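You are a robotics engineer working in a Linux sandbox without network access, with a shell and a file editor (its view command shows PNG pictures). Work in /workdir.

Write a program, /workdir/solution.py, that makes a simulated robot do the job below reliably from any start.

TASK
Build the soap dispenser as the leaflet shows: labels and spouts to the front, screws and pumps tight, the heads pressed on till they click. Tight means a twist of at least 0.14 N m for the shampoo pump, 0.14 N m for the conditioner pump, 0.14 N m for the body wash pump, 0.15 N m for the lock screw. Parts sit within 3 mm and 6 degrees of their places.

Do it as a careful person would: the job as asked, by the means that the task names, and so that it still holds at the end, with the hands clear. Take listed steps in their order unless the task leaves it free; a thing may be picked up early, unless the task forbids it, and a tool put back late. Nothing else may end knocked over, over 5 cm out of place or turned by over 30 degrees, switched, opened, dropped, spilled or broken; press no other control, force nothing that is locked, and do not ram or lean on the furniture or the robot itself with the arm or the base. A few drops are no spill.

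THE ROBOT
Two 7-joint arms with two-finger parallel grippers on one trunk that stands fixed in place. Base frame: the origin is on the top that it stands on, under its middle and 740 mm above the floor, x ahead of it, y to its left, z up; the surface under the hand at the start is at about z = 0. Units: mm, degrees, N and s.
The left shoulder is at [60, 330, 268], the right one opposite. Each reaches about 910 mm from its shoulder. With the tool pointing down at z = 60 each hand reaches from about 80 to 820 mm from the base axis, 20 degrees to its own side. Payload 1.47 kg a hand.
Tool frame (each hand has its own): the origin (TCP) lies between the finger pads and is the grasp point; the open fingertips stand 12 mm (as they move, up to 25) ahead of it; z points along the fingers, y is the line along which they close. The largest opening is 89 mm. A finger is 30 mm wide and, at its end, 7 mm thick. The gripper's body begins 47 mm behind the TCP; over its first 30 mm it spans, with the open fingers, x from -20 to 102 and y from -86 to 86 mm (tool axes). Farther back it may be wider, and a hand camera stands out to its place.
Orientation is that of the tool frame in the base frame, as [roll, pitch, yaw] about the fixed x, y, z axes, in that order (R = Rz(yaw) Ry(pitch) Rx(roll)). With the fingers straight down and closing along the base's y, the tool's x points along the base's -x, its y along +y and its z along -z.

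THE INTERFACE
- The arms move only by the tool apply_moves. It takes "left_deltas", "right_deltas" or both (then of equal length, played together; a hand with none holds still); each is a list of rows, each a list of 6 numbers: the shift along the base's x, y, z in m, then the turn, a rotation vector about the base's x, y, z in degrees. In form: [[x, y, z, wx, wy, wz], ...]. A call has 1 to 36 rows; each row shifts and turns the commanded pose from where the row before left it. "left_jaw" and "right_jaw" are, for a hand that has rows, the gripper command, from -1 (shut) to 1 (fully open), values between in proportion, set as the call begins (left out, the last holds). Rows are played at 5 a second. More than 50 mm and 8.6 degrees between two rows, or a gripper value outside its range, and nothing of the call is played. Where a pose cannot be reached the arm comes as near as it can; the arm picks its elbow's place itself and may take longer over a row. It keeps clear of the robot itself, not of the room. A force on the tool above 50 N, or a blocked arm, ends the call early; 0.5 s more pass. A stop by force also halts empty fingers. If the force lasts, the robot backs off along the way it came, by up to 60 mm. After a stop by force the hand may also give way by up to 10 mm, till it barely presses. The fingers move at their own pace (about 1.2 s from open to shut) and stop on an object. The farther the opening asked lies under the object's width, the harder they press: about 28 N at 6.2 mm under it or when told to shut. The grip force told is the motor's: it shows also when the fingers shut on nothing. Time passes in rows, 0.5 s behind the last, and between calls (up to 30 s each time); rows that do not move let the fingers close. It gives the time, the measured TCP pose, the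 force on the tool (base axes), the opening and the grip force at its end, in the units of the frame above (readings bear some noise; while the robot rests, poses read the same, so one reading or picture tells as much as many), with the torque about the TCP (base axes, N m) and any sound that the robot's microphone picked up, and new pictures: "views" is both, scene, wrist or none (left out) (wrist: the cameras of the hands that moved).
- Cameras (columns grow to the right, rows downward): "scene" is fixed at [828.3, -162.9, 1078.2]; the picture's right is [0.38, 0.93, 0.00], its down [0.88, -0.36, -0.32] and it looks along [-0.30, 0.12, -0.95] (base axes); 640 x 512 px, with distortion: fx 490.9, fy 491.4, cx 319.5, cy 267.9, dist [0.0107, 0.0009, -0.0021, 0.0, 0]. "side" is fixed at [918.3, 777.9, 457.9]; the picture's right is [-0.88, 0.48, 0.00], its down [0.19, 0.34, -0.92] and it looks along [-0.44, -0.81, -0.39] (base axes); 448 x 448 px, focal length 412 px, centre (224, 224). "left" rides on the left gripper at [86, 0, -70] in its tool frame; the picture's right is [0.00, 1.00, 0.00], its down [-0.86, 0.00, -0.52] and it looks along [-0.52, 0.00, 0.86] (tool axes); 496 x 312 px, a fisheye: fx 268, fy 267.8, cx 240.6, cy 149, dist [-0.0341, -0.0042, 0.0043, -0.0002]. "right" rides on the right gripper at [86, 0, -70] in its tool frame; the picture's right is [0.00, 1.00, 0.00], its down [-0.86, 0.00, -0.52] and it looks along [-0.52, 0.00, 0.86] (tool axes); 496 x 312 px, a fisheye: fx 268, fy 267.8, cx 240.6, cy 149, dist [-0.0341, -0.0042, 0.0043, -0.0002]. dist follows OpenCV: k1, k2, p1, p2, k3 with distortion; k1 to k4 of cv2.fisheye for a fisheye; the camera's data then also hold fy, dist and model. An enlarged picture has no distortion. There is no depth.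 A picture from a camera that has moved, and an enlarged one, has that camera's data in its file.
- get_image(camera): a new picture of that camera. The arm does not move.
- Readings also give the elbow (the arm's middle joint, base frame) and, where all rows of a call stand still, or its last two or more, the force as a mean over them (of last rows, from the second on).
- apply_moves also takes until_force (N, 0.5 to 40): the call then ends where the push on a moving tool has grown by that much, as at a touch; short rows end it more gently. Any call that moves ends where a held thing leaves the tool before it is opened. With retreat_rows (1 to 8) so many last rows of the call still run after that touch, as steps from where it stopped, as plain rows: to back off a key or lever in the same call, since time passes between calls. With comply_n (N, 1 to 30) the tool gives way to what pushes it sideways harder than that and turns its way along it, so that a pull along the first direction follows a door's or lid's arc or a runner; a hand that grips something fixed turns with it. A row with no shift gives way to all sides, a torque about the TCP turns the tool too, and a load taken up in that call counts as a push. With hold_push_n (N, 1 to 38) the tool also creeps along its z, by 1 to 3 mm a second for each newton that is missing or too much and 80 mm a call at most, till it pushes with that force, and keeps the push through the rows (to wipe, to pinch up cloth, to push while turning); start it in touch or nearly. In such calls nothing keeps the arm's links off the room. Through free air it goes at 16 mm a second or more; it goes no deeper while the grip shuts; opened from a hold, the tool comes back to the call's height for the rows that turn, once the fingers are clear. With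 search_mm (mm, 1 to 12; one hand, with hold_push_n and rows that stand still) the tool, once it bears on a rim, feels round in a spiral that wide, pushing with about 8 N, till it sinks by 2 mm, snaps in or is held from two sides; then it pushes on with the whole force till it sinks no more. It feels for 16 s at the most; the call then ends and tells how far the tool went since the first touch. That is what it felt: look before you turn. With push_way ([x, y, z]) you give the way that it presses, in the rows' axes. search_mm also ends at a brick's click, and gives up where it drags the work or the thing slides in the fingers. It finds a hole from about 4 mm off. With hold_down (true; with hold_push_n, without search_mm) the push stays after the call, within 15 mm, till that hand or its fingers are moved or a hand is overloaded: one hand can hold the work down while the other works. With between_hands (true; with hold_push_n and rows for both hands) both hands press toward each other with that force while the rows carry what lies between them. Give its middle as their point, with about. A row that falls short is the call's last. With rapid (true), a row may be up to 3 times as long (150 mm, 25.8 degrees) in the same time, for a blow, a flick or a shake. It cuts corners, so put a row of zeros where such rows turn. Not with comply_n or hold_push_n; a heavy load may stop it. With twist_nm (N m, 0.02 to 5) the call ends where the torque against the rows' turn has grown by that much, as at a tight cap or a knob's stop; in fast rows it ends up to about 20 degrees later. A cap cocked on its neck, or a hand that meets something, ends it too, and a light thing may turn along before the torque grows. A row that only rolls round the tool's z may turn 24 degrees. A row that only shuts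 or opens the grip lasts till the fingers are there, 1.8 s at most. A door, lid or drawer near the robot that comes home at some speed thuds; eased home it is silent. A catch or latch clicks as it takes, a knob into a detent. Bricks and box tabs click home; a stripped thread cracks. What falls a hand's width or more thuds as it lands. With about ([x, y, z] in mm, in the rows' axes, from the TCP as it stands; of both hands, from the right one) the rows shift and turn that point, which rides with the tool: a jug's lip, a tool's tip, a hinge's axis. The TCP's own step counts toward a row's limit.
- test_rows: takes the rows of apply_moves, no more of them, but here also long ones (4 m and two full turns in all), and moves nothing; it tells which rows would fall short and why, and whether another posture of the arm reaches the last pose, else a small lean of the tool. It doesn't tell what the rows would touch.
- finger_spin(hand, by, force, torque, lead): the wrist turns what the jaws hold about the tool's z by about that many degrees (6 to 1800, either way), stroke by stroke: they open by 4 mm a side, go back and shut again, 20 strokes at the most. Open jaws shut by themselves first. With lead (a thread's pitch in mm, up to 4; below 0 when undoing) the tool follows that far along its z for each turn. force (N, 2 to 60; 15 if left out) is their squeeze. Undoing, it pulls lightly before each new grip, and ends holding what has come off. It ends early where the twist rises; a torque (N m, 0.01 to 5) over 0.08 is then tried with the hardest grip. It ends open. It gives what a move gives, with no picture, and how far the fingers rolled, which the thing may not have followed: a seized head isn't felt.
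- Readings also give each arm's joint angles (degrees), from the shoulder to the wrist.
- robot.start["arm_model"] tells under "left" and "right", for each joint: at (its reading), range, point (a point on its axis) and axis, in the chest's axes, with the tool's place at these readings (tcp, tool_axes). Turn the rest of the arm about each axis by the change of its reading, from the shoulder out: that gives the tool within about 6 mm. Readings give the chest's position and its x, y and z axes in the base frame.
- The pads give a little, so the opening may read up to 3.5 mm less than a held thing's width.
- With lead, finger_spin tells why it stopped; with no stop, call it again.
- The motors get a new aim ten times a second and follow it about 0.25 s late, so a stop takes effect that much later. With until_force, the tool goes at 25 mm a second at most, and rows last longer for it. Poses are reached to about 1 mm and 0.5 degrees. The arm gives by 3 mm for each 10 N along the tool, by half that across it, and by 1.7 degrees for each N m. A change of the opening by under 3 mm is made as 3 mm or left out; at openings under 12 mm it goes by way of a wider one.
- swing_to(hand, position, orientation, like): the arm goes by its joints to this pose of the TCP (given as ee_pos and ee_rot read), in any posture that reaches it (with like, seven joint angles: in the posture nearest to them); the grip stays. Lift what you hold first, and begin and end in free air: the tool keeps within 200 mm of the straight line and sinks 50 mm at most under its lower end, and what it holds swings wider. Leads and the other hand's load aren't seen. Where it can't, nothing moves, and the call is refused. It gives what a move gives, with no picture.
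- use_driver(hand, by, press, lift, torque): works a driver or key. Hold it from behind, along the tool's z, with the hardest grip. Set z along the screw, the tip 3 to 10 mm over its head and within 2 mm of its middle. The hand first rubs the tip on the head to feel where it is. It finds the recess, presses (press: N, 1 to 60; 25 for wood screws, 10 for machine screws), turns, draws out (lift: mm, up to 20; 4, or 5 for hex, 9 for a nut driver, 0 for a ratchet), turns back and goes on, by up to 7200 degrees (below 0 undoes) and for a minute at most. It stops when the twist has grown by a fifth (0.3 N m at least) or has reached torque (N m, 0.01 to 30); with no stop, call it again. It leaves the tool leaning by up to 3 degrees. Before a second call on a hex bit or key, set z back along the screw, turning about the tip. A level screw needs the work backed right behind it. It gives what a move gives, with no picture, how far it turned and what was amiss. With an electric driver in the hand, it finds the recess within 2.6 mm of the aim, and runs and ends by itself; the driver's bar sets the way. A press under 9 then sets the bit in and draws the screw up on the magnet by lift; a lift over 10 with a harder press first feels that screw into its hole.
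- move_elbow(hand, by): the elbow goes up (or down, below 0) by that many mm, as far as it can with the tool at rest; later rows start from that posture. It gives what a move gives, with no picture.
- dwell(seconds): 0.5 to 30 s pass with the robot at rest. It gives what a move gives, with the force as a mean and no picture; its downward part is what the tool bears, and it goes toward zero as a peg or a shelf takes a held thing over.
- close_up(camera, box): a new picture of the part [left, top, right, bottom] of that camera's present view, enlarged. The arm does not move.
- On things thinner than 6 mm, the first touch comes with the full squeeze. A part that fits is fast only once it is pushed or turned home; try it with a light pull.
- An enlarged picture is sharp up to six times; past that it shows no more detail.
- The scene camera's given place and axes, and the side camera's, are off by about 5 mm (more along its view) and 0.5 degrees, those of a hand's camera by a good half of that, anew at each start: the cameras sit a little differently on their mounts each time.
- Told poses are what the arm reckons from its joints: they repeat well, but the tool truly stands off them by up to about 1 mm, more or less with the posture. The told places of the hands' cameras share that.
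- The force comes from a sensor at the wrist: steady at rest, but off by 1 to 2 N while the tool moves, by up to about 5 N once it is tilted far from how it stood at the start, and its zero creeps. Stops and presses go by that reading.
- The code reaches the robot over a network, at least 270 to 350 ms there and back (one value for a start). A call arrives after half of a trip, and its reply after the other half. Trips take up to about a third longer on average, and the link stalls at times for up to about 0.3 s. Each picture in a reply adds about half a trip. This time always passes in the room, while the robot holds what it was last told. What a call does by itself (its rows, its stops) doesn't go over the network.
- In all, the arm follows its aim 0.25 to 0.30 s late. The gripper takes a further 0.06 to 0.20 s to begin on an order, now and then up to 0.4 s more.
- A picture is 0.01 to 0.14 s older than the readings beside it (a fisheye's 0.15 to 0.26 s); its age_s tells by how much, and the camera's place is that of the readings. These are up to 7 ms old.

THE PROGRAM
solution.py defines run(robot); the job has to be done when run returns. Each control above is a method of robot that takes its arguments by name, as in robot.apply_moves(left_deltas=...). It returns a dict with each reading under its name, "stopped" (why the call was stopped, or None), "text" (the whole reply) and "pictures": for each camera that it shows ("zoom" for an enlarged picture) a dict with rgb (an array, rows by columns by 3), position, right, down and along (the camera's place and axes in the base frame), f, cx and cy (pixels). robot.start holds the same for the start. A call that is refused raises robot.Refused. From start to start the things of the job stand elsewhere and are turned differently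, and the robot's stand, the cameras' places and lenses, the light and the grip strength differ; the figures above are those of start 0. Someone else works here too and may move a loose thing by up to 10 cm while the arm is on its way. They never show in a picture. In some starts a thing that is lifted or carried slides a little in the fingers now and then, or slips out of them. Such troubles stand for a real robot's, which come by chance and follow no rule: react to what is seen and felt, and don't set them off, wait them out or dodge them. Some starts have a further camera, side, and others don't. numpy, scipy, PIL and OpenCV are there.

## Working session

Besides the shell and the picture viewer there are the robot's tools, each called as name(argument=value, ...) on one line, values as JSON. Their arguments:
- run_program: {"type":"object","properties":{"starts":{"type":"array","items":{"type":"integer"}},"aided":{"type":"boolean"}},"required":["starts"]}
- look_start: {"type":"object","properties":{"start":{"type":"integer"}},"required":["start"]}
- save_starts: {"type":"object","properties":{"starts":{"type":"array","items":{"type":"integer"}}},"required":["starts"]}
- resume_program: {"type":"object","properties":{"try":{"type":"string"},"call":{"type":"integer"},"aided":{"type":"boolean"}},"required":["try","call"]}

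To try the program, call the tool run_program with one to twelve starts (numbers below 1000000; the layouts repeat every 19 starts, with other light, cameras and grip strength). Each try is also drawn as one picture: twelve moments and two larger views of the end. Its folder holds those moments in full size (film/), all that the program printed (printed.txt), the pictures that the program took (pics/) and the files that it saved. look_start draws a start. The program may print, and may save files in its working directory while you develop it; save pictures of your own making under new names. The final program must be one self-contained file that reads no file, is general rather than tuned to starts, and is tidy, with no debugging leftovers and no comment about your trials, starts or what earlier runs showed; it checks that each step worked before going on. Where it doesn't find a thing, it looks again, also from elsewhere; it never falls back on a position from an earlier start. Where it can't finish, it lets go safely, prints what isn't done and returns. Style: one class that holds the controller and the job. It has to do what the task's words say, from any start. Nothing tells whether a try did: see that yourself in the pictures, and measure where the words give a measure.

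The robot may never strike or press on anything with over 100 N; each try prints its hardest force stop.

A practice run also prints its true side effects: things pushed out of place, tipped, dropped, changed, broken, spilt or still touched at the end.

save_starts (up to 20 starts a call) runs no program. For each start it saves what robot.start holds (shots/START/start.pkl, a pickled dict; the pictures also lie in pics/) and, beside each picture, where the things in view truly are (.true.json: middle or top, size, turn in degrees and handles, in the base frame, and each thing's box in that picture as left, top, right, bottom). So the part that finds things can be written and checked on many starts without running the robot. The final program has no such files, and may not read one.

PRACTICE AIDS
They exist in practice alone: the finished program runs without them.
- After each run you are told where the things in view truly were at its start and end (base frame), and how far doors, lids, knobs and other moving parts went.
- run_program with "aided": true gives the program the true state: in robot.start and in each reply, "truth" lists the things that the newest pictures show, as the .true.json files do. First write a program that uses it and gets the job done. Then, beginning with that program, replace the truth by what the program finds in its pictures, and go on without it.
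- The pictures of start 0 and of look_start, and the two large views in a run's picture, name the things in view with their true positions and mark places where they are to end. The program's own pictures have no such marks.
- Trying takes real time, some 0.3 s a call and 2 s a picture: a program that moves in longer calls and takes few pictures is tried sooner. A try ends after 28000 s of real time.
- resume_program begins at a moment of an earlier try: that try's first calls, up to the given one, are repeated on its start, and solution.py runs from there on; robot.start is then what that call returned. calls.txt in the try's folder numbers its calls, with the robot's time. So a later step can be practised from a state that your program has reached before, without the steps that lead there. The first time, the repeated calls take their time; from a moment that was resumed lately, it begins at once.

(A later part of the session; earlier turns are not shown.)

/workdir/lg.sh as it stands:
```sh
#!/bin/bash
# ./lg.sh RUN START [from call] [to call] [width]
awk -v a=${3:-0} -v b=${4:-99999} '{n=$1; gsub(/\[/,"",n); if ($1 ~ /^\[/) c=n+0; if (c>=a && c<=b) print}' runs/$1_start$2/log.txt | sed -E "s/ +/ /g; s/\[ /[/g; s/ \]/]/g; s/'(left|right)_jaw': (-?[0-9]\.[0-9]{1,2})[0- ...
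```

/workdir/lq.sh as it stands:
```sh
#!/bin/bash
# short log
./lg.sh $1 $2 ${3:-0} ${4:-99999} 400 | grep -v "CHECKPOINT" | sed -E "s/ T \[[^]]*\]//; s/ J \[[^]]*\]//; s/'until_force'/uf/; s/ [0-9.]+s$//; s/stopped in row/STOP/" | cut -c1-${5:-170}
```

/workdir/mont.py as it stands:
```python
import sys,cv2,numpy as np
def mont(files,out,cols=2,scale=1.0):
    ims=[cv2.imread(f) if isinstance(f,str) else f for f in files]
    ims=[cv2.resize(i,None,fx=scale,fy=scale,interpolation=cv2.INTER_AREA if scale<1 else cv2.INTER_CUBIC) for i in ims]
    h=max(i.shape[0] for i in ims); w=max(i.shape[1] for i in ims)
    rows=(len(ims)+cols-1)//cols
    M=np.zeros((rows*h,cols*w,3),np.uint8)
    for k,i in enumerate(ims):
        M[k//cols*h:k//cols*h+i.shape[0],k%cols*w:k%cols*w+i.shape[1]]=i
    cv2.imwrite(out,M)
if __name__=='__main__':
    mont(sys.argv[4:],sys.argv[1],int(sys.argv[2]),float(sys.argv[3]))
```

```bash
cd /workdir; ./lg.sh 014 67 290 440 500 | grep -v "TRUE hex" | grep -E "key|fit|TEXT|screw|PLAN|FAILED|finger_spin" | sed -E "s/\{'about'[^}]*\}//" | cut -c1-330 | head -70; ./lg.sh 014 67 380 424 600 | grep "twist_nm" | sed -E "s/\{'about'[^}]*\}//" | cut -c1-200; ls runs/014_start67 | head -30
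```

```text
291 r finger_spin {'by': 1800, 'lead': 1.0, 'force': 15, 'torque': 0.24} t1096 [590. -180.9 148.3] y216 l0.8 F [-1. -0.1 -0.5] T [0.03 -0.15 0.01] gap 16.4 0.1 J [31, 20, -17, 106, 7, 54, 155] it turns too hard, {'fingers rolled': 480.0, 'strokes': 5}
291 TEXT fingers rolled: 480.0 / strokes: 5 / stopped: it turns too hard, or the strokes slip, at about 0.21 N m
293 CHECKPOINT turning in the second screw
295 fit63 stand [557.14 -81.05 0. -82.71 0.] d [-0.23 -0.83 0. 0. 0. 0.12] score 0.55
296 fit64 second screw [564.62 25.25 110. 35.2 0.] d [-0.95 0.03 0.5 0. 0. -0.] score 0.90
299 TRUE screw [([563.0, 24.0, 119.0], 0)]
299 r finger_spin {'by': 1800, 'lead': 1.0, 'force': 15, 'torque': 0.24} t1172 [563. 25.5 151.9] y-23 l0.3 F [-0.9 0.1 -0.7] T [0.01 -0.14 0.01] gap 15.7 0.0 J [33, 32, 3, 86, -2, 62, 59] {'fingers rolled': 777.0, 'strokes': 7}
299 TEXT fingers rolled: 777.0 / strokes: 7
303 fit65 stand [557.26 -81.05 0. -82.6 0.] d [0.01 0.12 0. 0. 0. 0.11] score 0.57
304 fit66 second screw [564.22 24.87 107.05 35.18 0.] d [-0.5 -0.14 0.03 0. 0. -0.] score 0.87
307 TRUE screw [([563.0, 24.0, 116.0], 0)]
307 r finger_spin {'by': 1800, 'lead': 1.0, 'force': 15, 'torque': 0.24} t1248 [562.9 25.6 148.4] y225 l0.8 F [-0.8 -0.3 -0.5] T [0.06 -0.13 0.01] gap 16.1 0.0 J [48, 33, -16, 86, 11, 62, 164] {'fingers rolled': 1070.0, 'strokes': 7}
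307 TEXT fingers rolled: 1070.0 / strokes: 7
311 fit67 stand [557.52 -81.16 0. -82.51 0.] d [0.15 0.25 0. 0. 0. 0.1] score 0.56
312 fit68 second screw [564.03 24.7 103.55 35.17 0.] d [-0.26 0.1 0.03 0. 0. 0.] score 0.92
315 TRUE screw [([563.0, 24.0, 115.0], 0)]
315 r finger_spin {'by': 1800, 'lead': 1.0, 'force': 15, 'torque': 0.24} t1332 [562.6 25.3 148.3] y225 l0.8 F [-0.9 -0.1 -0.3] T [0.03 -0.15 0.01] gap 16.4 0.0 J [48, 33, -17, 86, 11, 62, 164] {'fingers rolled': 890.0, 'strokes': 9}
315 TEXT fingers rolled: 890.0 / strokes: 9
319 fit69 stand [557.73 -81.21 0. -82.34 0.] d [0.08 0.2 0. 0. 0. 0.16] score 0.63
320 fit70 second screw [563.77 24.51 102.38 35.24 0.] d [-0.23 -0.03 -1.04 0. 0. 0.] score 0.90
323 r finger_spin {'by': 1800, 'lead': 1.0, 'force': 15, 'torque': 0.24} t1402 [563.6 25.6 148.2] y-10 l0.3 F [-1.1 -0.4 -0.2] T [0.07 -0.17 0.01] gap 15.7 0.1 J [33, 33, 4, 85, -2, 62, 47] it turns too hard, {'fingers rolled': 570.0, 'strokes': 7}
323 TEXT fingers rolled: 570.0 / strokes: 7 / stopped: it turns too hard, or the strokes slip, at about 0.23 N m
325 CHECKPOINT tightening the first screw
325 PLAN key left w17.5 take 1.2 lean 24 wound -87 cost 2.1 
329 fit71 key [631.01 300.71 4. -89.5 0.] d [-1.37 -2.32 0. 0. 0. -0.71] score 0.81
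337 slid key [-0.76 0.11 -2.29 0.01 0.34 0.01] 0.6121003253528705 0.7606913502399738
337 fit72 held key [590.73 -182.81 158.98 -22.36 0.36] d [-0.76 0.11 -2.29 0.01 0.34 0.01] score 0.76
337 fit73 stand [558.23 -82.17 0. -82.46 0.] d [1.02 0.37 0. 0. 0. -0.12] score 0.76
340 fit74 held key [591.65 -182.18 130.56 -22.38 0.29] d [-0.07 -0.02 0.04 -0.02 0.06 -0.05] score 0.76
340 fit75 first screw [591.19 -183.9 103. 15.83 0.] d [-1. -1. -0. 0. 0. -0.] score 0.00
343 key (0.0, 0.0) 0.7 1.1 False
348 key (0.0, 0.0) 1.0 0.9 False
353 key (0.0, 0.0) 1.0 0.9 False
358 key (0.0, 0.0) 1.0 1.0 False
363 key (0.0, 0.0) 0.8 0.9 False
368 key (0.0, 0.0) 0.9 0.9 False
373 key (0.0, 0.0) 0.8 0.9 False
378 key (0.0, 0.0) 0.8 0.6 False
383 key (0.0, 0.0) 0.7 0.8 False
388 key (0.0, 0.0) 0.8 0.6 False
393 key (0.0, 0.0) 0.7 0.6 False
398 key (0.0, 0.0) 0.7 0.6 False
403 key (0.0, 0.0) 1.0 0.8 False
408 key (0.0, 0.0) 0.9 0.7 False
413 key (0.0, 0.0) 0.8 0.6 False
418 key (0.0, 0.0) 0.8 0.8 False
423 TEXT stopped in row 20 (left hand): the torque grew by the amount asked; the commanded pose is now the measured one
423 key (0.0, 0.0) -0.5 -3.2 True
428 slid key [-1.05 -0.04 1.13 -0.03 0.66 -0.01] 0.760835881344974 0.8619517190381885
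428 fit76 held key [630.18 300.84 44.81 -89.47 0.69] d [-1.05 -0.04 1.13 -0.03 0.66 -0.01] score 0.86
433 END ['the drip pan', 'tightening the second screw', 'putting the key back', 'the orange pump', 'the green pump', 'the blue pump']
383 l 22  t1555 [590.8 -175.7 245.5] y-89 l24.7 F [1.1 -0.7 4.7] T [0.17 0.24 -0.09] gap 17.8 28.1 J [27, 44, 20, 59, 4, 61, -51] 
388 l 22  t1567 [592.3 -175.7 245.3] y-88 l24.6 F [0.2 -0.6 4.] T [0.2 0.27 -0.07] gap 17.8 28.1 J [27, 45, 22, 58, 4, 62, -50] 
393 l 22  t1580 [590.8 -173. 245.3] y-89 l24.6 F [0.5 -0.5 3.8] T [0.29 0.28 -0.09] gap 17.8 28.1 J [26, 44, 23, 60, 3, 61, -50] 
398 l 22  t1593 [592.4 -174.1 245.3] y-88 l24.8 F [0.4 -0.1 5.2] T [0.25 0.24 -0.08] gap 17.8 27.8 J [25, 45, 24, 59, 2, 62, -49] 
403 l 22  t1605 [593.1 -174.1 245.5] y-88 l24.7 F [0.5 -0.7 4.1] T [0.25 0.21 -0.08] gap 17.8 28.4 J [25, 46, 24, 58, 1, 62, -49] 
408 l 22  t1618 [591.9 -175.2 245.4] y-88 l24.6 F [0.7 -0.6 4.6] T [0.18 0.23 -0.07] gap 17.8 28.1 J [25, 46, 25, 58, 1, 62, -48] 
413 l 22  t1631 [592. -175.9 245.3] y-89 l24.4 F [0.7 -1.1 3.8] T [0.17 0.16 -0.05] gap 17.8 27.4 J [25, 46, 25, 57, 0, 63, -48] 
418 l 22  t1644 [592.6 -174.3 245.5] y-88 l24.7 F [0.5 -0.5 4.] T [0.21 0.2 -0.05] gap 17.8 28.5 J [24, 46, 26, 58, 0, 62, -48] 
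423 l 22  t1657 [589. -174.1 241.5] y-79 l24.7 F [1. -1.3 0.8] T [0.1 0.14 -0.04] gap 17.8 27.8 J [25, 42, 24, 66, -1, 55, -39] stopped in row 20 
calls.txt
ck_0.pkl
ck_124.pkl
ck_164.pkl
ck_183.pkl
ck_209.pkl
ck_240.pkl
ck_25.pkl
ck_259.pkl
ck_293.pkl
ck_325.pkl
ck_425.pkl
ck_59.pkl
ck_78.pkl
film
film.png
fit000.jpg
fit001.jpg
fit002.jpg
fit003.jpg
fit004.jpg
fit005.jpg
fit006.jpg
fit007.jpg
fit008.jpg
fit009.jpg
fit010.jpg
fit011.jpg
fit012.jpg
fit013.jpg
```

```bash
cd /workdir; grep -h "turns too hard\|stopped: " runs/014_*/log.txt | grep TEXT | sed -E 's/^\[[0-9 ]+\] +//' | cut -c1-150 | sort | uniq -c | sort -rn | head -30; for s in 59 60 63 65 66 67 68 71 72 73 74 75; do echo "== $s"; ./lg.sh 014 $s 0 9999 150 | grep -E "FAILED|END" | cut -c1-130; done
```

```text
      3 TEXT fingers rolled: 10.0 / strokes: 2 / stopped: the twist at the wrist rose to the torque asked for
      2 TEXT fingers rolled: 7.0 / strokes: 2 / stopped: the twist at the wrist rose to the torque asked for
      2 TEXT fingers rolled: 1040.0 / strokes: 8 / stopped: the twist at the wrist rose to the torque asked for
      1 TEXT stops so far: 1, the hardest at 50 N / fingers rolled: 864.0 / strokes: 9 / stopped: the twist at the wrist rose to the torque asked for
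      1 TEXT stops so far: 1, the hardest at 50 N / fingers rolled: 1029.0 / strokes: 8 / stopped: the twist at the wrist rose to the torque asked for
      1 TEXT stops so far: 1, the hardest at 50 N / fingers rolled: 10.0 / strokes: 2 / stopped: the twist at the wrist rose to the torque asked for
      1 TEXT stops so far: 1, the hardest at 50 N / fingers rolled: 1.0 / strokes: 2 / stopped: the twist at the wrist rose to the torque asked for
      1 TEXT hardest press of base, trunk or arm so far: 56 N / stops so far: 1 / fingers rolled: 1046.0 / strokes: 8 / stopped: the twist at the wrist rose t
      1 TEXT hardest press of base, trunk or arm so far: 56 N / stops so far: 1 / fingers rolled: 1040.0 / strokes: 8 / stopped: the twist at the wrist rose t
      1 TEXT hardest press of base, trunk or arm so far: 56 N / stops so far: 1 / fingers rolled: 10.0 / strokes: 2 / stopped: the twist at the wrist rose to 
      1 TEXT fingers rolled: 570.0 / strokes: 7 / stopped: it turns too hard, or the strokes slip, at about 0.23 N m
      1 TEXT fingers rolled: 480.0 / strokes: 5 / stopped: it turns too hard, or the strokes slip, at about 0.21 N m
      1 TEXT fingers rolled: 408.0 / strokes: 6 / stopped: the twist at the wrist rose to the torque asked for
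      1 TEXT fingers rolled: 21.0 / strokes: 2 / stopped: the twist at the wrist rose to the torque asked for
      1 TEXT fingers rolled: 20.0 / strokes: 2 / stopped: the twist at the wrist rose to the torque asked for
      1 TEXT fingers rolled: 1046.0 / strokes: 8 / stopped: the twist at the wrist rose to the torque asked for
      1 TEXT fingers rolled: 1030.0 / strokes: 8 / stopped: the twist at the wrist rose to the torque asked for
== 59
108 FAILED the drip grid the grid does not go into its place
271 FAILED the first screw the first screw is not where it should be
291 FAILED the first screw the first screw is not where it should be
312 FAILED the first screw the first screw is not where it should be
338 FAILED the second screw the left hand was stopped: stopped in row 2 (left hand): the arm was blocked (forearm on something out
393 FAILED the second screw the second screw slipped out of the fingers
451 FAILED the second screw a screw is not to be found
502 FAILED the green pump the green pump met something over its place
552 FAILED the orange head there is no way to grip the orange head
558 FAILED the orange head there is no way to grip the orange head
562 FAILED the orange head there is no way to grip the orange head
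563 FAILED the green head there is no way to grip the green head
567 FAILED the green head there is no way to grip the green head
571 FAILED the green head there is no way to grip the green head
572 FAILED the blue head there is no way to grip the blue head
576 FAILED the blue head there is no way to grip the blue head
580 FAILED the blue head there is no way to grip the blue head
581 END ['the first screw', 'the second screw', 'the orange head', 'the green head', 'the blue head']
== 60
161 FAILED the blue flask the blue flask does not go into its place
236 FAILED the yoke the yoke does not go into its place
294 FAILED the yoke the yoke does not go into its place
351 FAILED the yoke the yoke does not go into its place
360 END ['the yoke']
== 63
199 FAILED the yoke the yoke does not go into its place
256 FAILED the yoke the yoke does not go into its place
313 FAILED the yoke the yoke does not go into its place
323 END ['the yoke']
== 65
229 FAILED the first screw the first screw is not where it should be
250 FAILED the first screw the first screw is not where it should be
270 FAILED the first screw the first screw is not where it should be
276 FAILED the second screw the fingers met something over the second screw
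297 FAILED the second screw the fingers met something over the second screw
318 FAILED the second screw the fingers met something over the second screw
368 FAILED the green pump the green pump met something over its place
412 FAILED the blue pump the blue pump met something over its place
535 END ['the first screw', 'the second screw']
== 66
237 FAILED the first screw the first screw is not where it should be
258 FAILED the first screw the first screw is not where it should be
279 FAILED the first screw the first screw is not where it should be
359 FAILED turning in the second screw the second screw does not turn home
569 END ['the first screw', 'tightening the second screw']
== 67
32 FAILED the drip pan the fingers did not close on the pan
45 FAILED the drip pan the fingers did not close on the pan
58 FAILED the drip pan the fingers did not close on the pan
85 FAILED the blue flask the fingers met something over the blue flask
93 FAILED the blue flask the blue flask is not where it was
185 FAILED the yoke the yoke is not where it should be
433 END ['the drip pan', 'tightening the second screw', 'putting the key back', 'the orange pump', 'the green pump', 'the blue pum
== 68
125 FAILED the orange flask the orange flask does not go into its place
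246 FAILED the green flask the green flask does not go into its place
323 FAILED the blue flask the blue flask does not go into its place
397 FAILED the yoke the yoke does not go into its place
454 FAILED the yoke the yoke does not go into its place
511 FAILED the yoke the yoke does not go into its place
520 END ['the yoke']
== 71
107 FAILED the drip grid the grid does not go into its place
240 FAILED the orange flask the orange flask does not go into its place
350 FAILED the green flask the green flask does not go into its place
408 FAILED the green flask the green flask does not go into its place
491 FAILED the yoke the yoke does not go into its place
549 FAILED the yoke the yoke does not go into its place
607 FAILED the yoke the yoke does not go into its place
617 END ['the yoke']
== 72
102 FAILED the drip grid the grid does not go into its place
160 FAILED the drip grid the grid does not go into its place
307 FAILED the blue flask the blue flask does not go into its place
364 FAILED the blue flask the blue flask does not go into its place
439 FAILED the yoke the yoke does not go into its place
442 FAILED the yoke the yoke slipped out of the fingers
453 FAILED the yoke the fingers did not close on the yoke
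457 END ['the yoke']
== 73
133 FAILED the orange flask the orange flask does not go into its place
280 FAILED the yoke the yoke does not go into its place
354 FAILED the second screw the second screw is not where it should be
370 FAILED the second screw the second screw is not where it should be
386 FAILED the second screw the second screw is not where it should be
444 FAILED turning in the first screw the first screw does not turn home
506 FAILED turning in the first screw the first screw does not turn home
651 FAILED the blue head the blue head is not where it should be
658 FAILED the blue head there is no way to grip the blue head
662 FAILED the blue head there is no way to grip the blue head
663 END ['the second screw', 'tightening the first screw', 'the blue head']
== 74
104 FAILED the drip grid the grid does not go into its place
270 FAILED the blue flask the blue flask does not go into its place
327 FAILED the blue flask the blue flask does not go into its place
384 FAILED the blue flask the blue flask does not go into its place
393 END ['the blue flask']
== 75
143 FAILED the green flask the green flask does not go into its place
239 FAILED the blue flask the blue flask does not go into its place
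322 FAILED the yoke the yoke does not go into its place
353 FAILED the first screw the first screw is not where it should be
373 FAILED the first screw the first screw is not where it should be
393 FAILED the first screw the first screw is not where it should be
406 FAILED the second screw the fingers met something over the second screw
426 FAILED the second screw the second screw is not where it should be
450 FAILED the second screw the fingers did not close on the second screw
499 FAILED the green pump the green pump met something over its place
626 END ['the first screw', 'the second screw']
```

```bash
cd /workdir; ls runs/; ls runs/00[1-5]*/ | head -60; ls pics | head
```

```text
002_start9
003_start1
004_start1
005_start10
005_start11
005_start14
005_start15
005_start17
005_start2
005_start3
005_start6
006_start2
007_start0
008_start0
009_start0
010_start0
011_start0
011_start1
011_start4
011_start5
012_start0
012_start1
012_start10
012_start21
012_start25
012_start26
012_start27
012_start28
012_start3
012_start4
012_start5
013_start38
013_start39
013_start40
013_start41
013_start42
013_start43
013_start46
013_start47
013_start48
013_start52
013_start53
013_start56
014_start59
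014_start60
014_start63
014_start65
014_start66
014_start67
014_start68
014_start71
014_start72
014_start73
014_start74
014_start75
runs/002_start9/:
calls.txt
film
film.png
pics
printed.txt
solution.py

runs/003_start1/:
calls.txt
film
film.png
pics
pics.pkl
printed.txt
solution.py

runs/004_start1/:
calls.txt
film
film.png
pics
pics.pkl
printed.txt
solution.py

runs/005_start10/:
calls.txt
film
film.png
pics
pics.pkl
printed.txt
solution.py

runs/005_start11/:
calls.txt
film
film.png
pics
pics.pkl
printed.txt
solution.py

runs/005_start14/:
calls.txt
film
film.png
pics
pics.pkl
printed.txt
solution.py

runs/005_start15/:
calls.txt
film
film.png
pics
pics.pkl
printed.txt
a.jpg
b.jpg
m0.jpg
m1.jpg
m2.jpg
m3.jpg
```

```bash
cd /workdir; ls runs/002_start9/pics | head -40; ls runs/003_start1/pics | head; cat runs/002_start9/calls.txt | head -30; ls /tmp/*.png /tmp/*.jpg 2>/dev/null | head -40
```

```text
000_left.json
000_left.png
000_right.json
000_right.png
000_scene.json
000_scene.png
000_side.json
000_side.png
001_left.json
001_left.png
001_right.json
001_right.png
001_scene.json
001_scene.png
002_zoom.json
002_zoom.png
003_zoom.json
003_zoom.png
004_zoom.json
004_zoom.png
005_zoom.json
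005_zoom.png
006_zoom.json
006_zoom.png
007_side.json
007_side.png
008_zoom.json
008_zoom.png
009_zoom.json
009_zoom.png
010_zoom.json
010_zoom.png
000_left.json
000_left.png
000_right.json
000_right.png
000_scene.json
000_scene.png
000_side.json
000_side.png
003_left.json
003_left.png
1 2.8 s apply_moves
2 3.6 s close_up
3 4.0 s close_up
4 4.5 s close_up
5 5.0 s close_up
6 5.4 s close_up
7 5.9 s get_image
8 6.4 s close_up
9 6.8 s close_up
10 7.3 s close_up
/tmp/a.png
/tmp/m.png
/tmp/scr.png
```

```bash
cd /workdir; ./lq.sh 014 60 176 240 150 | grep -v "^[0-9]* [lr] [0-9]* t[0-9]* " | cut -c1-150 | head -90
```

```text
177 fit36 blue flask [506.52 101.11 10.13 9.54 0.] d [0.49 0.2 0.13 0. 0. 0.49] score 0.87
177 seated blue flask True [0.49 0.2 0.13 0. 0. 0.49]
177 PLAN yoke right w40 take 0.3 lean 0 wound 86 cost 0.0 
178 r 16 {jaw 0.12} t492 [481.4 -302.8 68.5] y90 l0.2 F [-0.4 0.7 0.4] gap 50.4 0.1 
179 fit37 yoke [481.33 -303.12 14. -89.97 0.] d [0.68 -0.11 0. 0. 0. -0.04] score 0.91
181 r 3 {uf: 6} t496 [481.8 -303.6 43.1] y90 l0.2 F [-0.6 0.7 0.4] gap 50.4 0.1 
182 r 4 {uf: 3} t498 [482. -303.7 39.8] y90 l0.2 F [-0.5 0.6 0.4] gap 50.4 0.1 
183 r 3 {jaw -1.0} t500 [482. -303.7 39.9] y90 l0.2 F [-0.6 1. 1.4] gap 39.9 27.3 
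184 TRUE bottle yoke [482.0, -305.0, 38.0] 90.0 tilt 0
185 TRUE bottle yoke [446.0, 88.0, 174.0] 9.0 tilt 0
186 TRUE bottle yoke [446.0, 90.0, 174.0] 9.0 tilt 0
187 moved 0.6
187 fit38 held yoke [445.05 91.43 171.32 -171.42 0.17] d [0.14 0.2 -0.08 -0.01 0.19 -0.17] score 0.88
187 fit39 stand [445.99 70.61 0. 8.81 0.] d [-2.08 -0.4 0. 0. 0. -0.24] score 0.91
188 TRUE bottle yoke [444.0, 89.0, 152.0] 9.0 tilt 0
189 TRUE bottle yoke [444.0, 90.0, 142.0] 9.0 tilt 0
189 r 3 {uf: 4.0} t517 [443. 90.2 165.] y9 l0.1 F [-0.5 0.8 -0.9] gap 39.9 27.6 
190 moved 0.6
190 fit40 held yoke [443.08 90.7 139.64 -171.4 0.19] d [0.12 0.2 -0.06 0. 0.21 -0.16] score 0.87
190 fit41 stand [446. 70.44 0. 8.84 0.] d [-0.02 -0.17 0. 0. 0. 0.03] score 0.87
191 TRUE bottle yoke [443.0, 89.0, 142.0] 9.0 tilt 0
192 TRUE bottle yoke [444.0, 89.0, 139.0] 9.0 tilt 0
192 r 28 {uf: 3} t523 [443. 89.7 161.8] y9 l0.1 F [-0.2 0.8 0.1] gap 39.9 27.5 STOP 7 ( 
192 short yoke [0. 0.] 21.3
193 TRUE bottle yoke [442.0, 89.0, 141.0] 9.0 tilt 0
194 TRUE bottle yoke [442.0, 89.0, 139.0] 9.0 tilt 0
194 r 27 {uf: 3} t526 [441.7 90.1 161.7] y9 l0.1 F [-0.6 0.8 1.1] gap 39.9 27.9 STOP 6 ( 
194 short yoke [-1.2 0.] 21.2
195 TRUE bottle yoke [444.0, 90.0, 141.0] 9.0 tilt 0
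196 TRUE bottle yoke [444.0, 90.0, 139.0] 9.0 tilt 0
196 r 27 {uf: 3} t530 [443.8 90.7 161.7] y9 l0.2 F [-0.4 1.2 0.4] gap 39.9 27.6 STOP 5 ( 
196 short yoke [1.2 0.] 21.2
197 TRUE bottle yoke [443.0, 90.0, 141.0] 9.0 tilt 0
198 TRUE bottle yoke [443.0, 90.0, 139.0] 9.0 tilt 0
198 r 27 {uf: 3} t533 [442.4 90.7 161.8] y9 l0.3 F [-0.4 0.9 0.5] gap 39.9 27.9 STOP 5 ( 
198 short yoke [-0.6 1.04] 21.3
199 TRUE bottle yoke [443.0, 89.0, 141.0] 9.0 tilt 0
200 TRUE bottle yoke [443.0, 89.0, 139.0] 9.0 tilt 0
200 r 27 {uf: 3} t536 [441.8 89.2 162.1] y9 l0.3 F [-0.6 0.9 0.7] gap 39.9 27.8 STOP 5 ( 
200 short yoke [-0.6 -1.04] 21.6
201 TRUE bottle yoke [445.0, 90.0, 141.0] 9.0 tilt 0
202 TRUE bottle yoke [445.0, 90.0, 139.0] 9.0 tilt 0
202 r 27 {uf: 3} t540 [444. 91.3 161.9] y9 l0.2 F [-0.7 0.9 0.7] gap 39.9 27.3 STOP 6 ( 
202 short yoke [0.6 1.04] 21.4
203 TRUE bottle yoke [444.0, 88.0, 141.0] 9.0 tilt 0
204 TRUE bottle yoke [444.0, 89.0, 139.0] 9.0 tilt 0
204 r 27 {uf: 3} t544 [443.9 89.3 161.8] y9 l0.2 F [-0.4 1.1 0.3] gap 39.9 28.1 STOP 5 ( 
204 short yoke [0.6 -1.04] 21.3
205 TRUE bottle yoke [441.0, 89.0, 141.0] 9.0 tilt 0
206 TRUE bottle yoke [441.0, 89.0, 139.0] 9.0 tilt 0
206 r 27 {uf: 3} t547 [440.2 89.5 162.1] y9 l0.2 F [-0.6 0.9 0.5] gap 39.9 27.5 STOP 5 ( 
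206 short yoke [-2.4 0.] 21.6
207 TRUE bottle yoke [441.0, 90.0, 141.0] 9.0 tilt 0
208 TRUE bottle yoke [441.0, 91.0, 139.0] 9.0 tilt 0
208 r 27 {uf: 3} t550 [440.6 91.5 161.9] y9 l0.2 F [-0.7 0.9 0.6] gap 39.9 28.4 STOP 5 ( 
208 short yoke [-1.8 1.04] 21.4
209 TRUE bottle yoke [442.0, 88.0, 140.0] 9.0 tilt 0
210 TRUE bottle yoke [442.0, 88.0, 139.0] 9.0 tilt 0
210 r 27 {uf: 3} t554 [441.6 88.9 161.9] y9 l0.2 F [-0.9 1.1 0.5] gap 39.9 27.8 STOP 6 ( 
210 short yoke [-1.8 -1.04] 21.4
211 TRUE bottle yoke [445.0, 91.0, 141.0] 9.0 tilt 0
212 TRUE bottle yoke [445.0, 91.0, 139.0] 9.0 tilt 0
212 r 27 {uf: 3} t558 [444.6 91.6 161.8] y9 l0.3 F [-0.7 1. 0.2] gap 39.9 28.1 STOP 5 ( 
212 short yoke [1.8 1.04] 21.3
213 TRUE bottle yoke [446.0, 88.0, 141.0] 9.0 tilt 0
214 TRUE bottle yoke [446.0, 89.0, 139.0] 9.0 tilt 0
214 r 27 {uf: 3} t561 [445.3 89.5 161.9] y9 l0.2 F [-1. 1. 0.6] gap 39.9 27.8 STOP 6 ( 
214 short yoke [1.8 -1.04] 21.4
215 TRUE bottle yoke [446.0, 89.0, 141.0] 9.0 tilt 0
216 TRUE bottle yoke [446.0, 89.0, 139.0] 9.0 tilt 0
216 r 27 {uf: 3} t565 [445.2 90.1 161.5] y9 l0.3 F [-0.3 1.4 0.8] gap 39.9 27.9 STOP 6 ( 
216 short yoke [2.4 0.] 21.0
217 TRUE bottle yoke [440.0, 89.0, 141.0] 9.0 tilt 0
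218 TRUE bottle yoke [441.0, 90.0, 139.0] 9.0 tilt 0
218 r 26 {uf: 3} t568 [440. 90.5 161.7] y9 l0.1 F [-0.5 1.1 0.2] gap 39.9 27.9 STOP 5 ( 
218 short yoke [-3. 1.04] 21.2
219 TRUE bottle yoke [440.0, 88.0, 141.0] 9.0 tilt 0
220 TRUE bottle yoke [440.0, 88.0, 139.0] 9.0 tilt 0
220 r 27 {uf: 3} t572 [439.7 89.2 161.7] y9 l0.0 F [-0.5 1. 0.3] gap 39.9 27.9 STOP 5 ( 
220 short yoke [-3. -1.04] 21.2
221 TRUE bottle yoke [443.0, 91.0, 141.0] 9.0 tilt 0
222 TRUE bottle yoke [444.0, 91.0, 139.0] 9.0 tilt 0
222 r 27 {uf: 3} t575 [442.8 92. 161.7] y9 l0.1 F [-0.4 1.1 -0.2] gap 39.9 28.0 STOP 6 ( 
222 short yoke [0. 2.09] 21.2
223 TRUE bottle yoke [444.0, 87.0, 141.0] 9.0 tilt 0
224 TRUE bottle yoke [444.0, 88.0, 139.0] 9.0 tilt 0
224 r 27 {uf: 3} t579 [443.3 88.5 161.9] y9 l0.1 F [-0.4 1. 0.] gap 39.9 27.8 STOP 6 ( 
224 short yoke [0. -2.09] 21.4
225 TRUE bottle yoke [439.0, 88.0, 140.0] 9.0 tilt 0
226 TRUE bottle yoke [440.0, 88.0, 139.0] 9.0 tilt 0
```

```bash
cd /workdir; grep -E "TRUE (dispenser|.*flask)" runs/014_start60/log.txt | awk '{ $2=""; print }' | sed -E 's/ +/ /g' | awk '{k=$3" "$4; last[k]=$0} END{for(k in last) print last[k]}'; grep -E "stand" runs/014_start60/log.txt | cut -c1-170 | head -40; python3 mont.py /tmp/m.png 2 1 runs/002_start9/pics/002_zoom.png runs/002_start9/pics/003_zoom.png runs/002_start9/pics/004_zoom.png runs/002_start9/pics/005_zoom.png
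```

```text
[174 TRUE body wash flask [507.0, 100.0, 73.0] 9.0 tilt 0
[254 TRUE shampoo flask [385.0, 80.0, 73.0] 9.0 tilt 0
[98 TRUE conditioner flask [446.0, 90.0, 73.0] 9.0 tilt 0
[5 77] find stand [453.38  70.82   0.     9.35   0.  ] [0.86 0.84 0.63 0.51]
[5 160] mount scene [ 0.    0.8   6.66  0.16 -0.02  0.01] stand [450.44  70.58   0.     9.28   0.  ] [0.85]
[14 270] mount left [ 0.49 -0.3   3.04  0.05 -0.06 -0.12] stand [448.79  70.66   0.     9.04   0.  ] [0.88 0.84 0.82 0.75]
[24 352] mount right [-2.57  1.13 -3.08  0.09 -0.1   0.03] stand [448.56  71.7    0.     9.08   0.  ] [0.82 0.84 0.71 0.76]
[33 498]   fit2 stand [448.17  71.43   0.     9.22   0.  ] d [-0.43 -0.2   0.    0.    0.    0.14] score 0.87
[36 527]   fit4 stand [448.13  71.26   0.     9.15   0.  ] d [-0.07 -0.16  0.    0.    0.   -0.07] score 0.77
[54 660]   fit8 stand [448.64  70.92   0.     9.05   0.  ] d [ 0.46 -0.42  0.    0.    0.   -0.09] score 0.78
[57 693]   fit10 stand [448.58  70.54   0.     9.13   0.  ] d [-0.12 -0.37  0.    0.    0.    0.07] score 0.85
[74 829]   fit15 stand [448.02  71.06   0.     9.11   0.  ] d [-0.48  0.61  0.    0.    0.   -0.02] score 0.87
[77 853]   fit17 stand [448.07  71.29   0.     9.23   0.  ] d [0.09 0.21 0.   0.   0.   0.12] score 0.83
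[93 959]   fit22 stand [448.36  71.04   0.     9.15   0.  ] d [ 0.24 -0.29  0.    0.    0.   -0.08] score 0.91
[96 985]   fit24 stand [448.13  71.04   0.     9.24   0.  ] d [-0.22  0.04  0.    0.    0.    0.09] score 0.80
[112 1098]   fit29 stand [448.08  71.24   0.     9.02   0.  ] d [-0.02  0.2   0.    0.    0.   -0.22] score 0.77
[115 1123]   fit31 stand [447.99  71.34   0.     8.98   0.  ] d [-0.07  0.11  0.    0.    0.   -0.04] score 0.84
[167 1687] find stand [447.57  72.08   0.     9.18   0.  ] [0.69 0.69 0.65 0.56]
[169 1851]   fit33 stand [447.87  70.87   0.     9.18   0.  ] d [ 0.11 -1.24  0.    0.    0.    0.01] score 0.79
[172 1884]   fit35 stand [447.98  71.33   0.     9.05   0.  ] d [ 0.19  0.44  0.    0.    0.   -0.13] score 0.84
[187 2027]   fit39 stand [445.99  70.61   0.     8.81   0.  ] d [-2.08 -0.4   0.    0.    0.   -0.24] score 0.91
[190 2063]   fit41 stand [446.    70.44   0.     8.84   0.  ] d [-0.02 -0.17  0.    0.    0.    0.03] score 0.87
[242 2509] find stand [447.4   72.2    0.     9.24   0.  ] [0.64 0.63 0.42 0.39]
[245 2685]   fit43 stand [444.95  70.42   0.     8.8    0.  ] d [-2.71 -1.36  0.    0.    0.   -0.44] score 0.93
[248 2721]   fit45 stand [444.91  70.55   0.     8.84   0.  ] d [-0.02  0.14  0.    0.    0.    0.04] score 0.78
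[300 3239] find stand [447.42  72.18   0.     9.24   0.  ] [0.64 0.62 0.39 0.39]
[302 3397]   fit47 stand [445.2   70.45   0.     8.78   0.  ] d [-2.47 -1.35  0.    0.    0.   -0.47] score 0.92
[305 3434]   fit49 stand [444.54  70.28   0.     8.84   0.  ] d [-0.68 -0.06  0.    0.    0.    0.07] score 0.81
```

```bash
cd /workdir; for r in 011 012 013; do for d in runs/${r}_start*; do s=${d##*start}; echo "== $r $s: $(./lg.sh $r $s 0 9999 600 | grep -E "^[0-9]+ (short|FAILED)|search_mm" | sed -E "s/^[0-9]+ //; s/.*search_mm': ([0-9.]+).*gap [0-9.]+ [0-9.]+ J \[[^]]*\]/S\1/; s/stopped in row [0-9]+ \(//; s/short //" | cut -c1-70 | tr '\n' '|' | cut -c1-900)"; done; done 2>&1 | cut -c1-900
```

```text
== 011 0: 
== 011 1: 
== 011 4: a screw 0.2|
== 011 5: 
== 012 0: a screw 5.8|S3  {'the left tool went since the first touch': [-2.7, 3.4, -6.1]}|
== 012 1: orange flask 6.1|orange pump -2.4|
== 012 10: 
== 012 21: pan -0.1|grid 1.3|orange flask 8.9|green flask 6.5|blue flask 7.1|
== 012 25: 
== 012 26: pan 2.3|
== 012 27: pan 0.8|grid 1.3|orange flask 8.2|green flask 11.2|blue flask 8.7|
== 012 28: pan 1.1|grid 11.9|orange flask 7.0|green flask 6.7|
== 012 3: orange flask 5.7|orange pump -2.0|orange head 2.2|
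== 012 4: a screw 4.9|S3  {'the left tool went since the first touch': [-1.2, 1.7, -5.8]}|
== 012 5: pan 2.2|grid 11.9|orange flask 6.6|green flask 6.5|blue flask 6.9|
== 013 38: FAILED the yoke there is no way to grip the yoke|FAILED the yoke there is no way to grip the yoke|
== 013 39: orange flask 5.6|S2.5  {'the left tool went since the first touch': [-1.8, 1.2, -5.8]}|orange flask -0.4|orange pump 2.8|S2.5 {'the left tool went since the first touch': [0.5, -0.9, -0.2]}|orange pump 3.2|S2.5 {'the left tool went since the first touch': [-0.2, 1.6, -0.3]}|orange pump 2.4|S2.5 {'the left tool went since the first touch': [0.5, -2.0, 0.1]}|orange pump 1.7|FAILED the orange pump the orange pump does not sit in its place|FAILED the orange pump the orange pump is not to be found|
== 013 40: FAILED the yoke there is no way to grip the yoke|FAILED the yoke there is no way to grip the yoke|
== 013 41: FAILED finding the parts the right camera does not show the stand wher|FAILED the yoke there is no way to grip the yoke|FAILED the yoke there is no way to grip the yoke|
== 013 42: orange flask 4.4|S2.5  {'the right tool went since the first touch': [-1.3, 0.1, -6.1]}|orange flask -1.6|orange pump -0.4|FAILED the orange head the orange head is not where it should be|S2.5  {'the left tool went since the first touch': [0.2, -0.7, -17.4],|
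== 013 43: pan 0.3|FAILED the drip grid the grid slipped out of the fingers|grid 0.2|blue flask 8.3|S2.5  {'the right tool went since the first touch': [-1.3, -0.6, -6.0]|blue flask -0.1|blue pump 2.8|S2.5 {'the left tool went since the first touch': [1.0, -1.1, -1.0]}|blue pump 2.1|S2.5 {'the left tool went since the first touch': [-1.0, -0.2, -0.2]}|blue pump 1.7|S2.5 {'the left tool went since the first touch': [-0.8, 0.8, -0.1]}|FAILED the blue head the blue head does not sit in its place|FAILED the blue head there is no way to grip the blue head|
== 013 46: pan -0.3|grid 9.5|S2.5 {'the left tool went since the first touch': [-1.5, 1.0, -0.6]}|grid 0.1|FAILED the yoke there is no way to grip the yoke|FAILED the yoke there is no way to grip the yoke|
== 013 47: pan -1.1|grid 10.2|S2.5  {'the left tool went since the first touch': [0.5, 1.9, -9.8]}|grid 0.3|blue flask 3.2|S2.5 {'the right tool went since the first touch': [-1.0, -1.4, -3.7]}|blue flask -0.5|blue pump 2.2|S2.5 {'the left tool went since the first touch': [-0.3, -2.2, 0.1]}|blue pump 2.4|S2.5 {'the left tool went since the first touch': [0.1, -1.8, -0.1]}|blue pump 2.1|S2.5 {'the left tool went since the first touch': [-2.1, -0.9, -0.1]}|blue pump 2.0|FAILED the blue pump the blue pump does not go into its place|blue pump 2.6|S2.5 {'the left tool went since the first touch': [-1.5, 0.1, -0.7]}|blue pump 0.8|FAILED the blue pump the blue pump does not sit in its place|
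== 013 48: FAILED the yoke there is no way to grip the yoke|FAILED the yoke there is no way to grip the yoke|
== 013 52: pan 0.2|grid 1.3|FAILED the yoke there is no way to grip the yoke|FAILED the yoke there is no way to grip the yoke|
== 013 53: FAILED the yoke there is no way to grip the yoke|FAILED the yoke there is no way to grip the yoke|
== 013 56: FAILED the yoke there is no way to grip the yoke|FAILED the yoke there is no way to grip the yoke|
```

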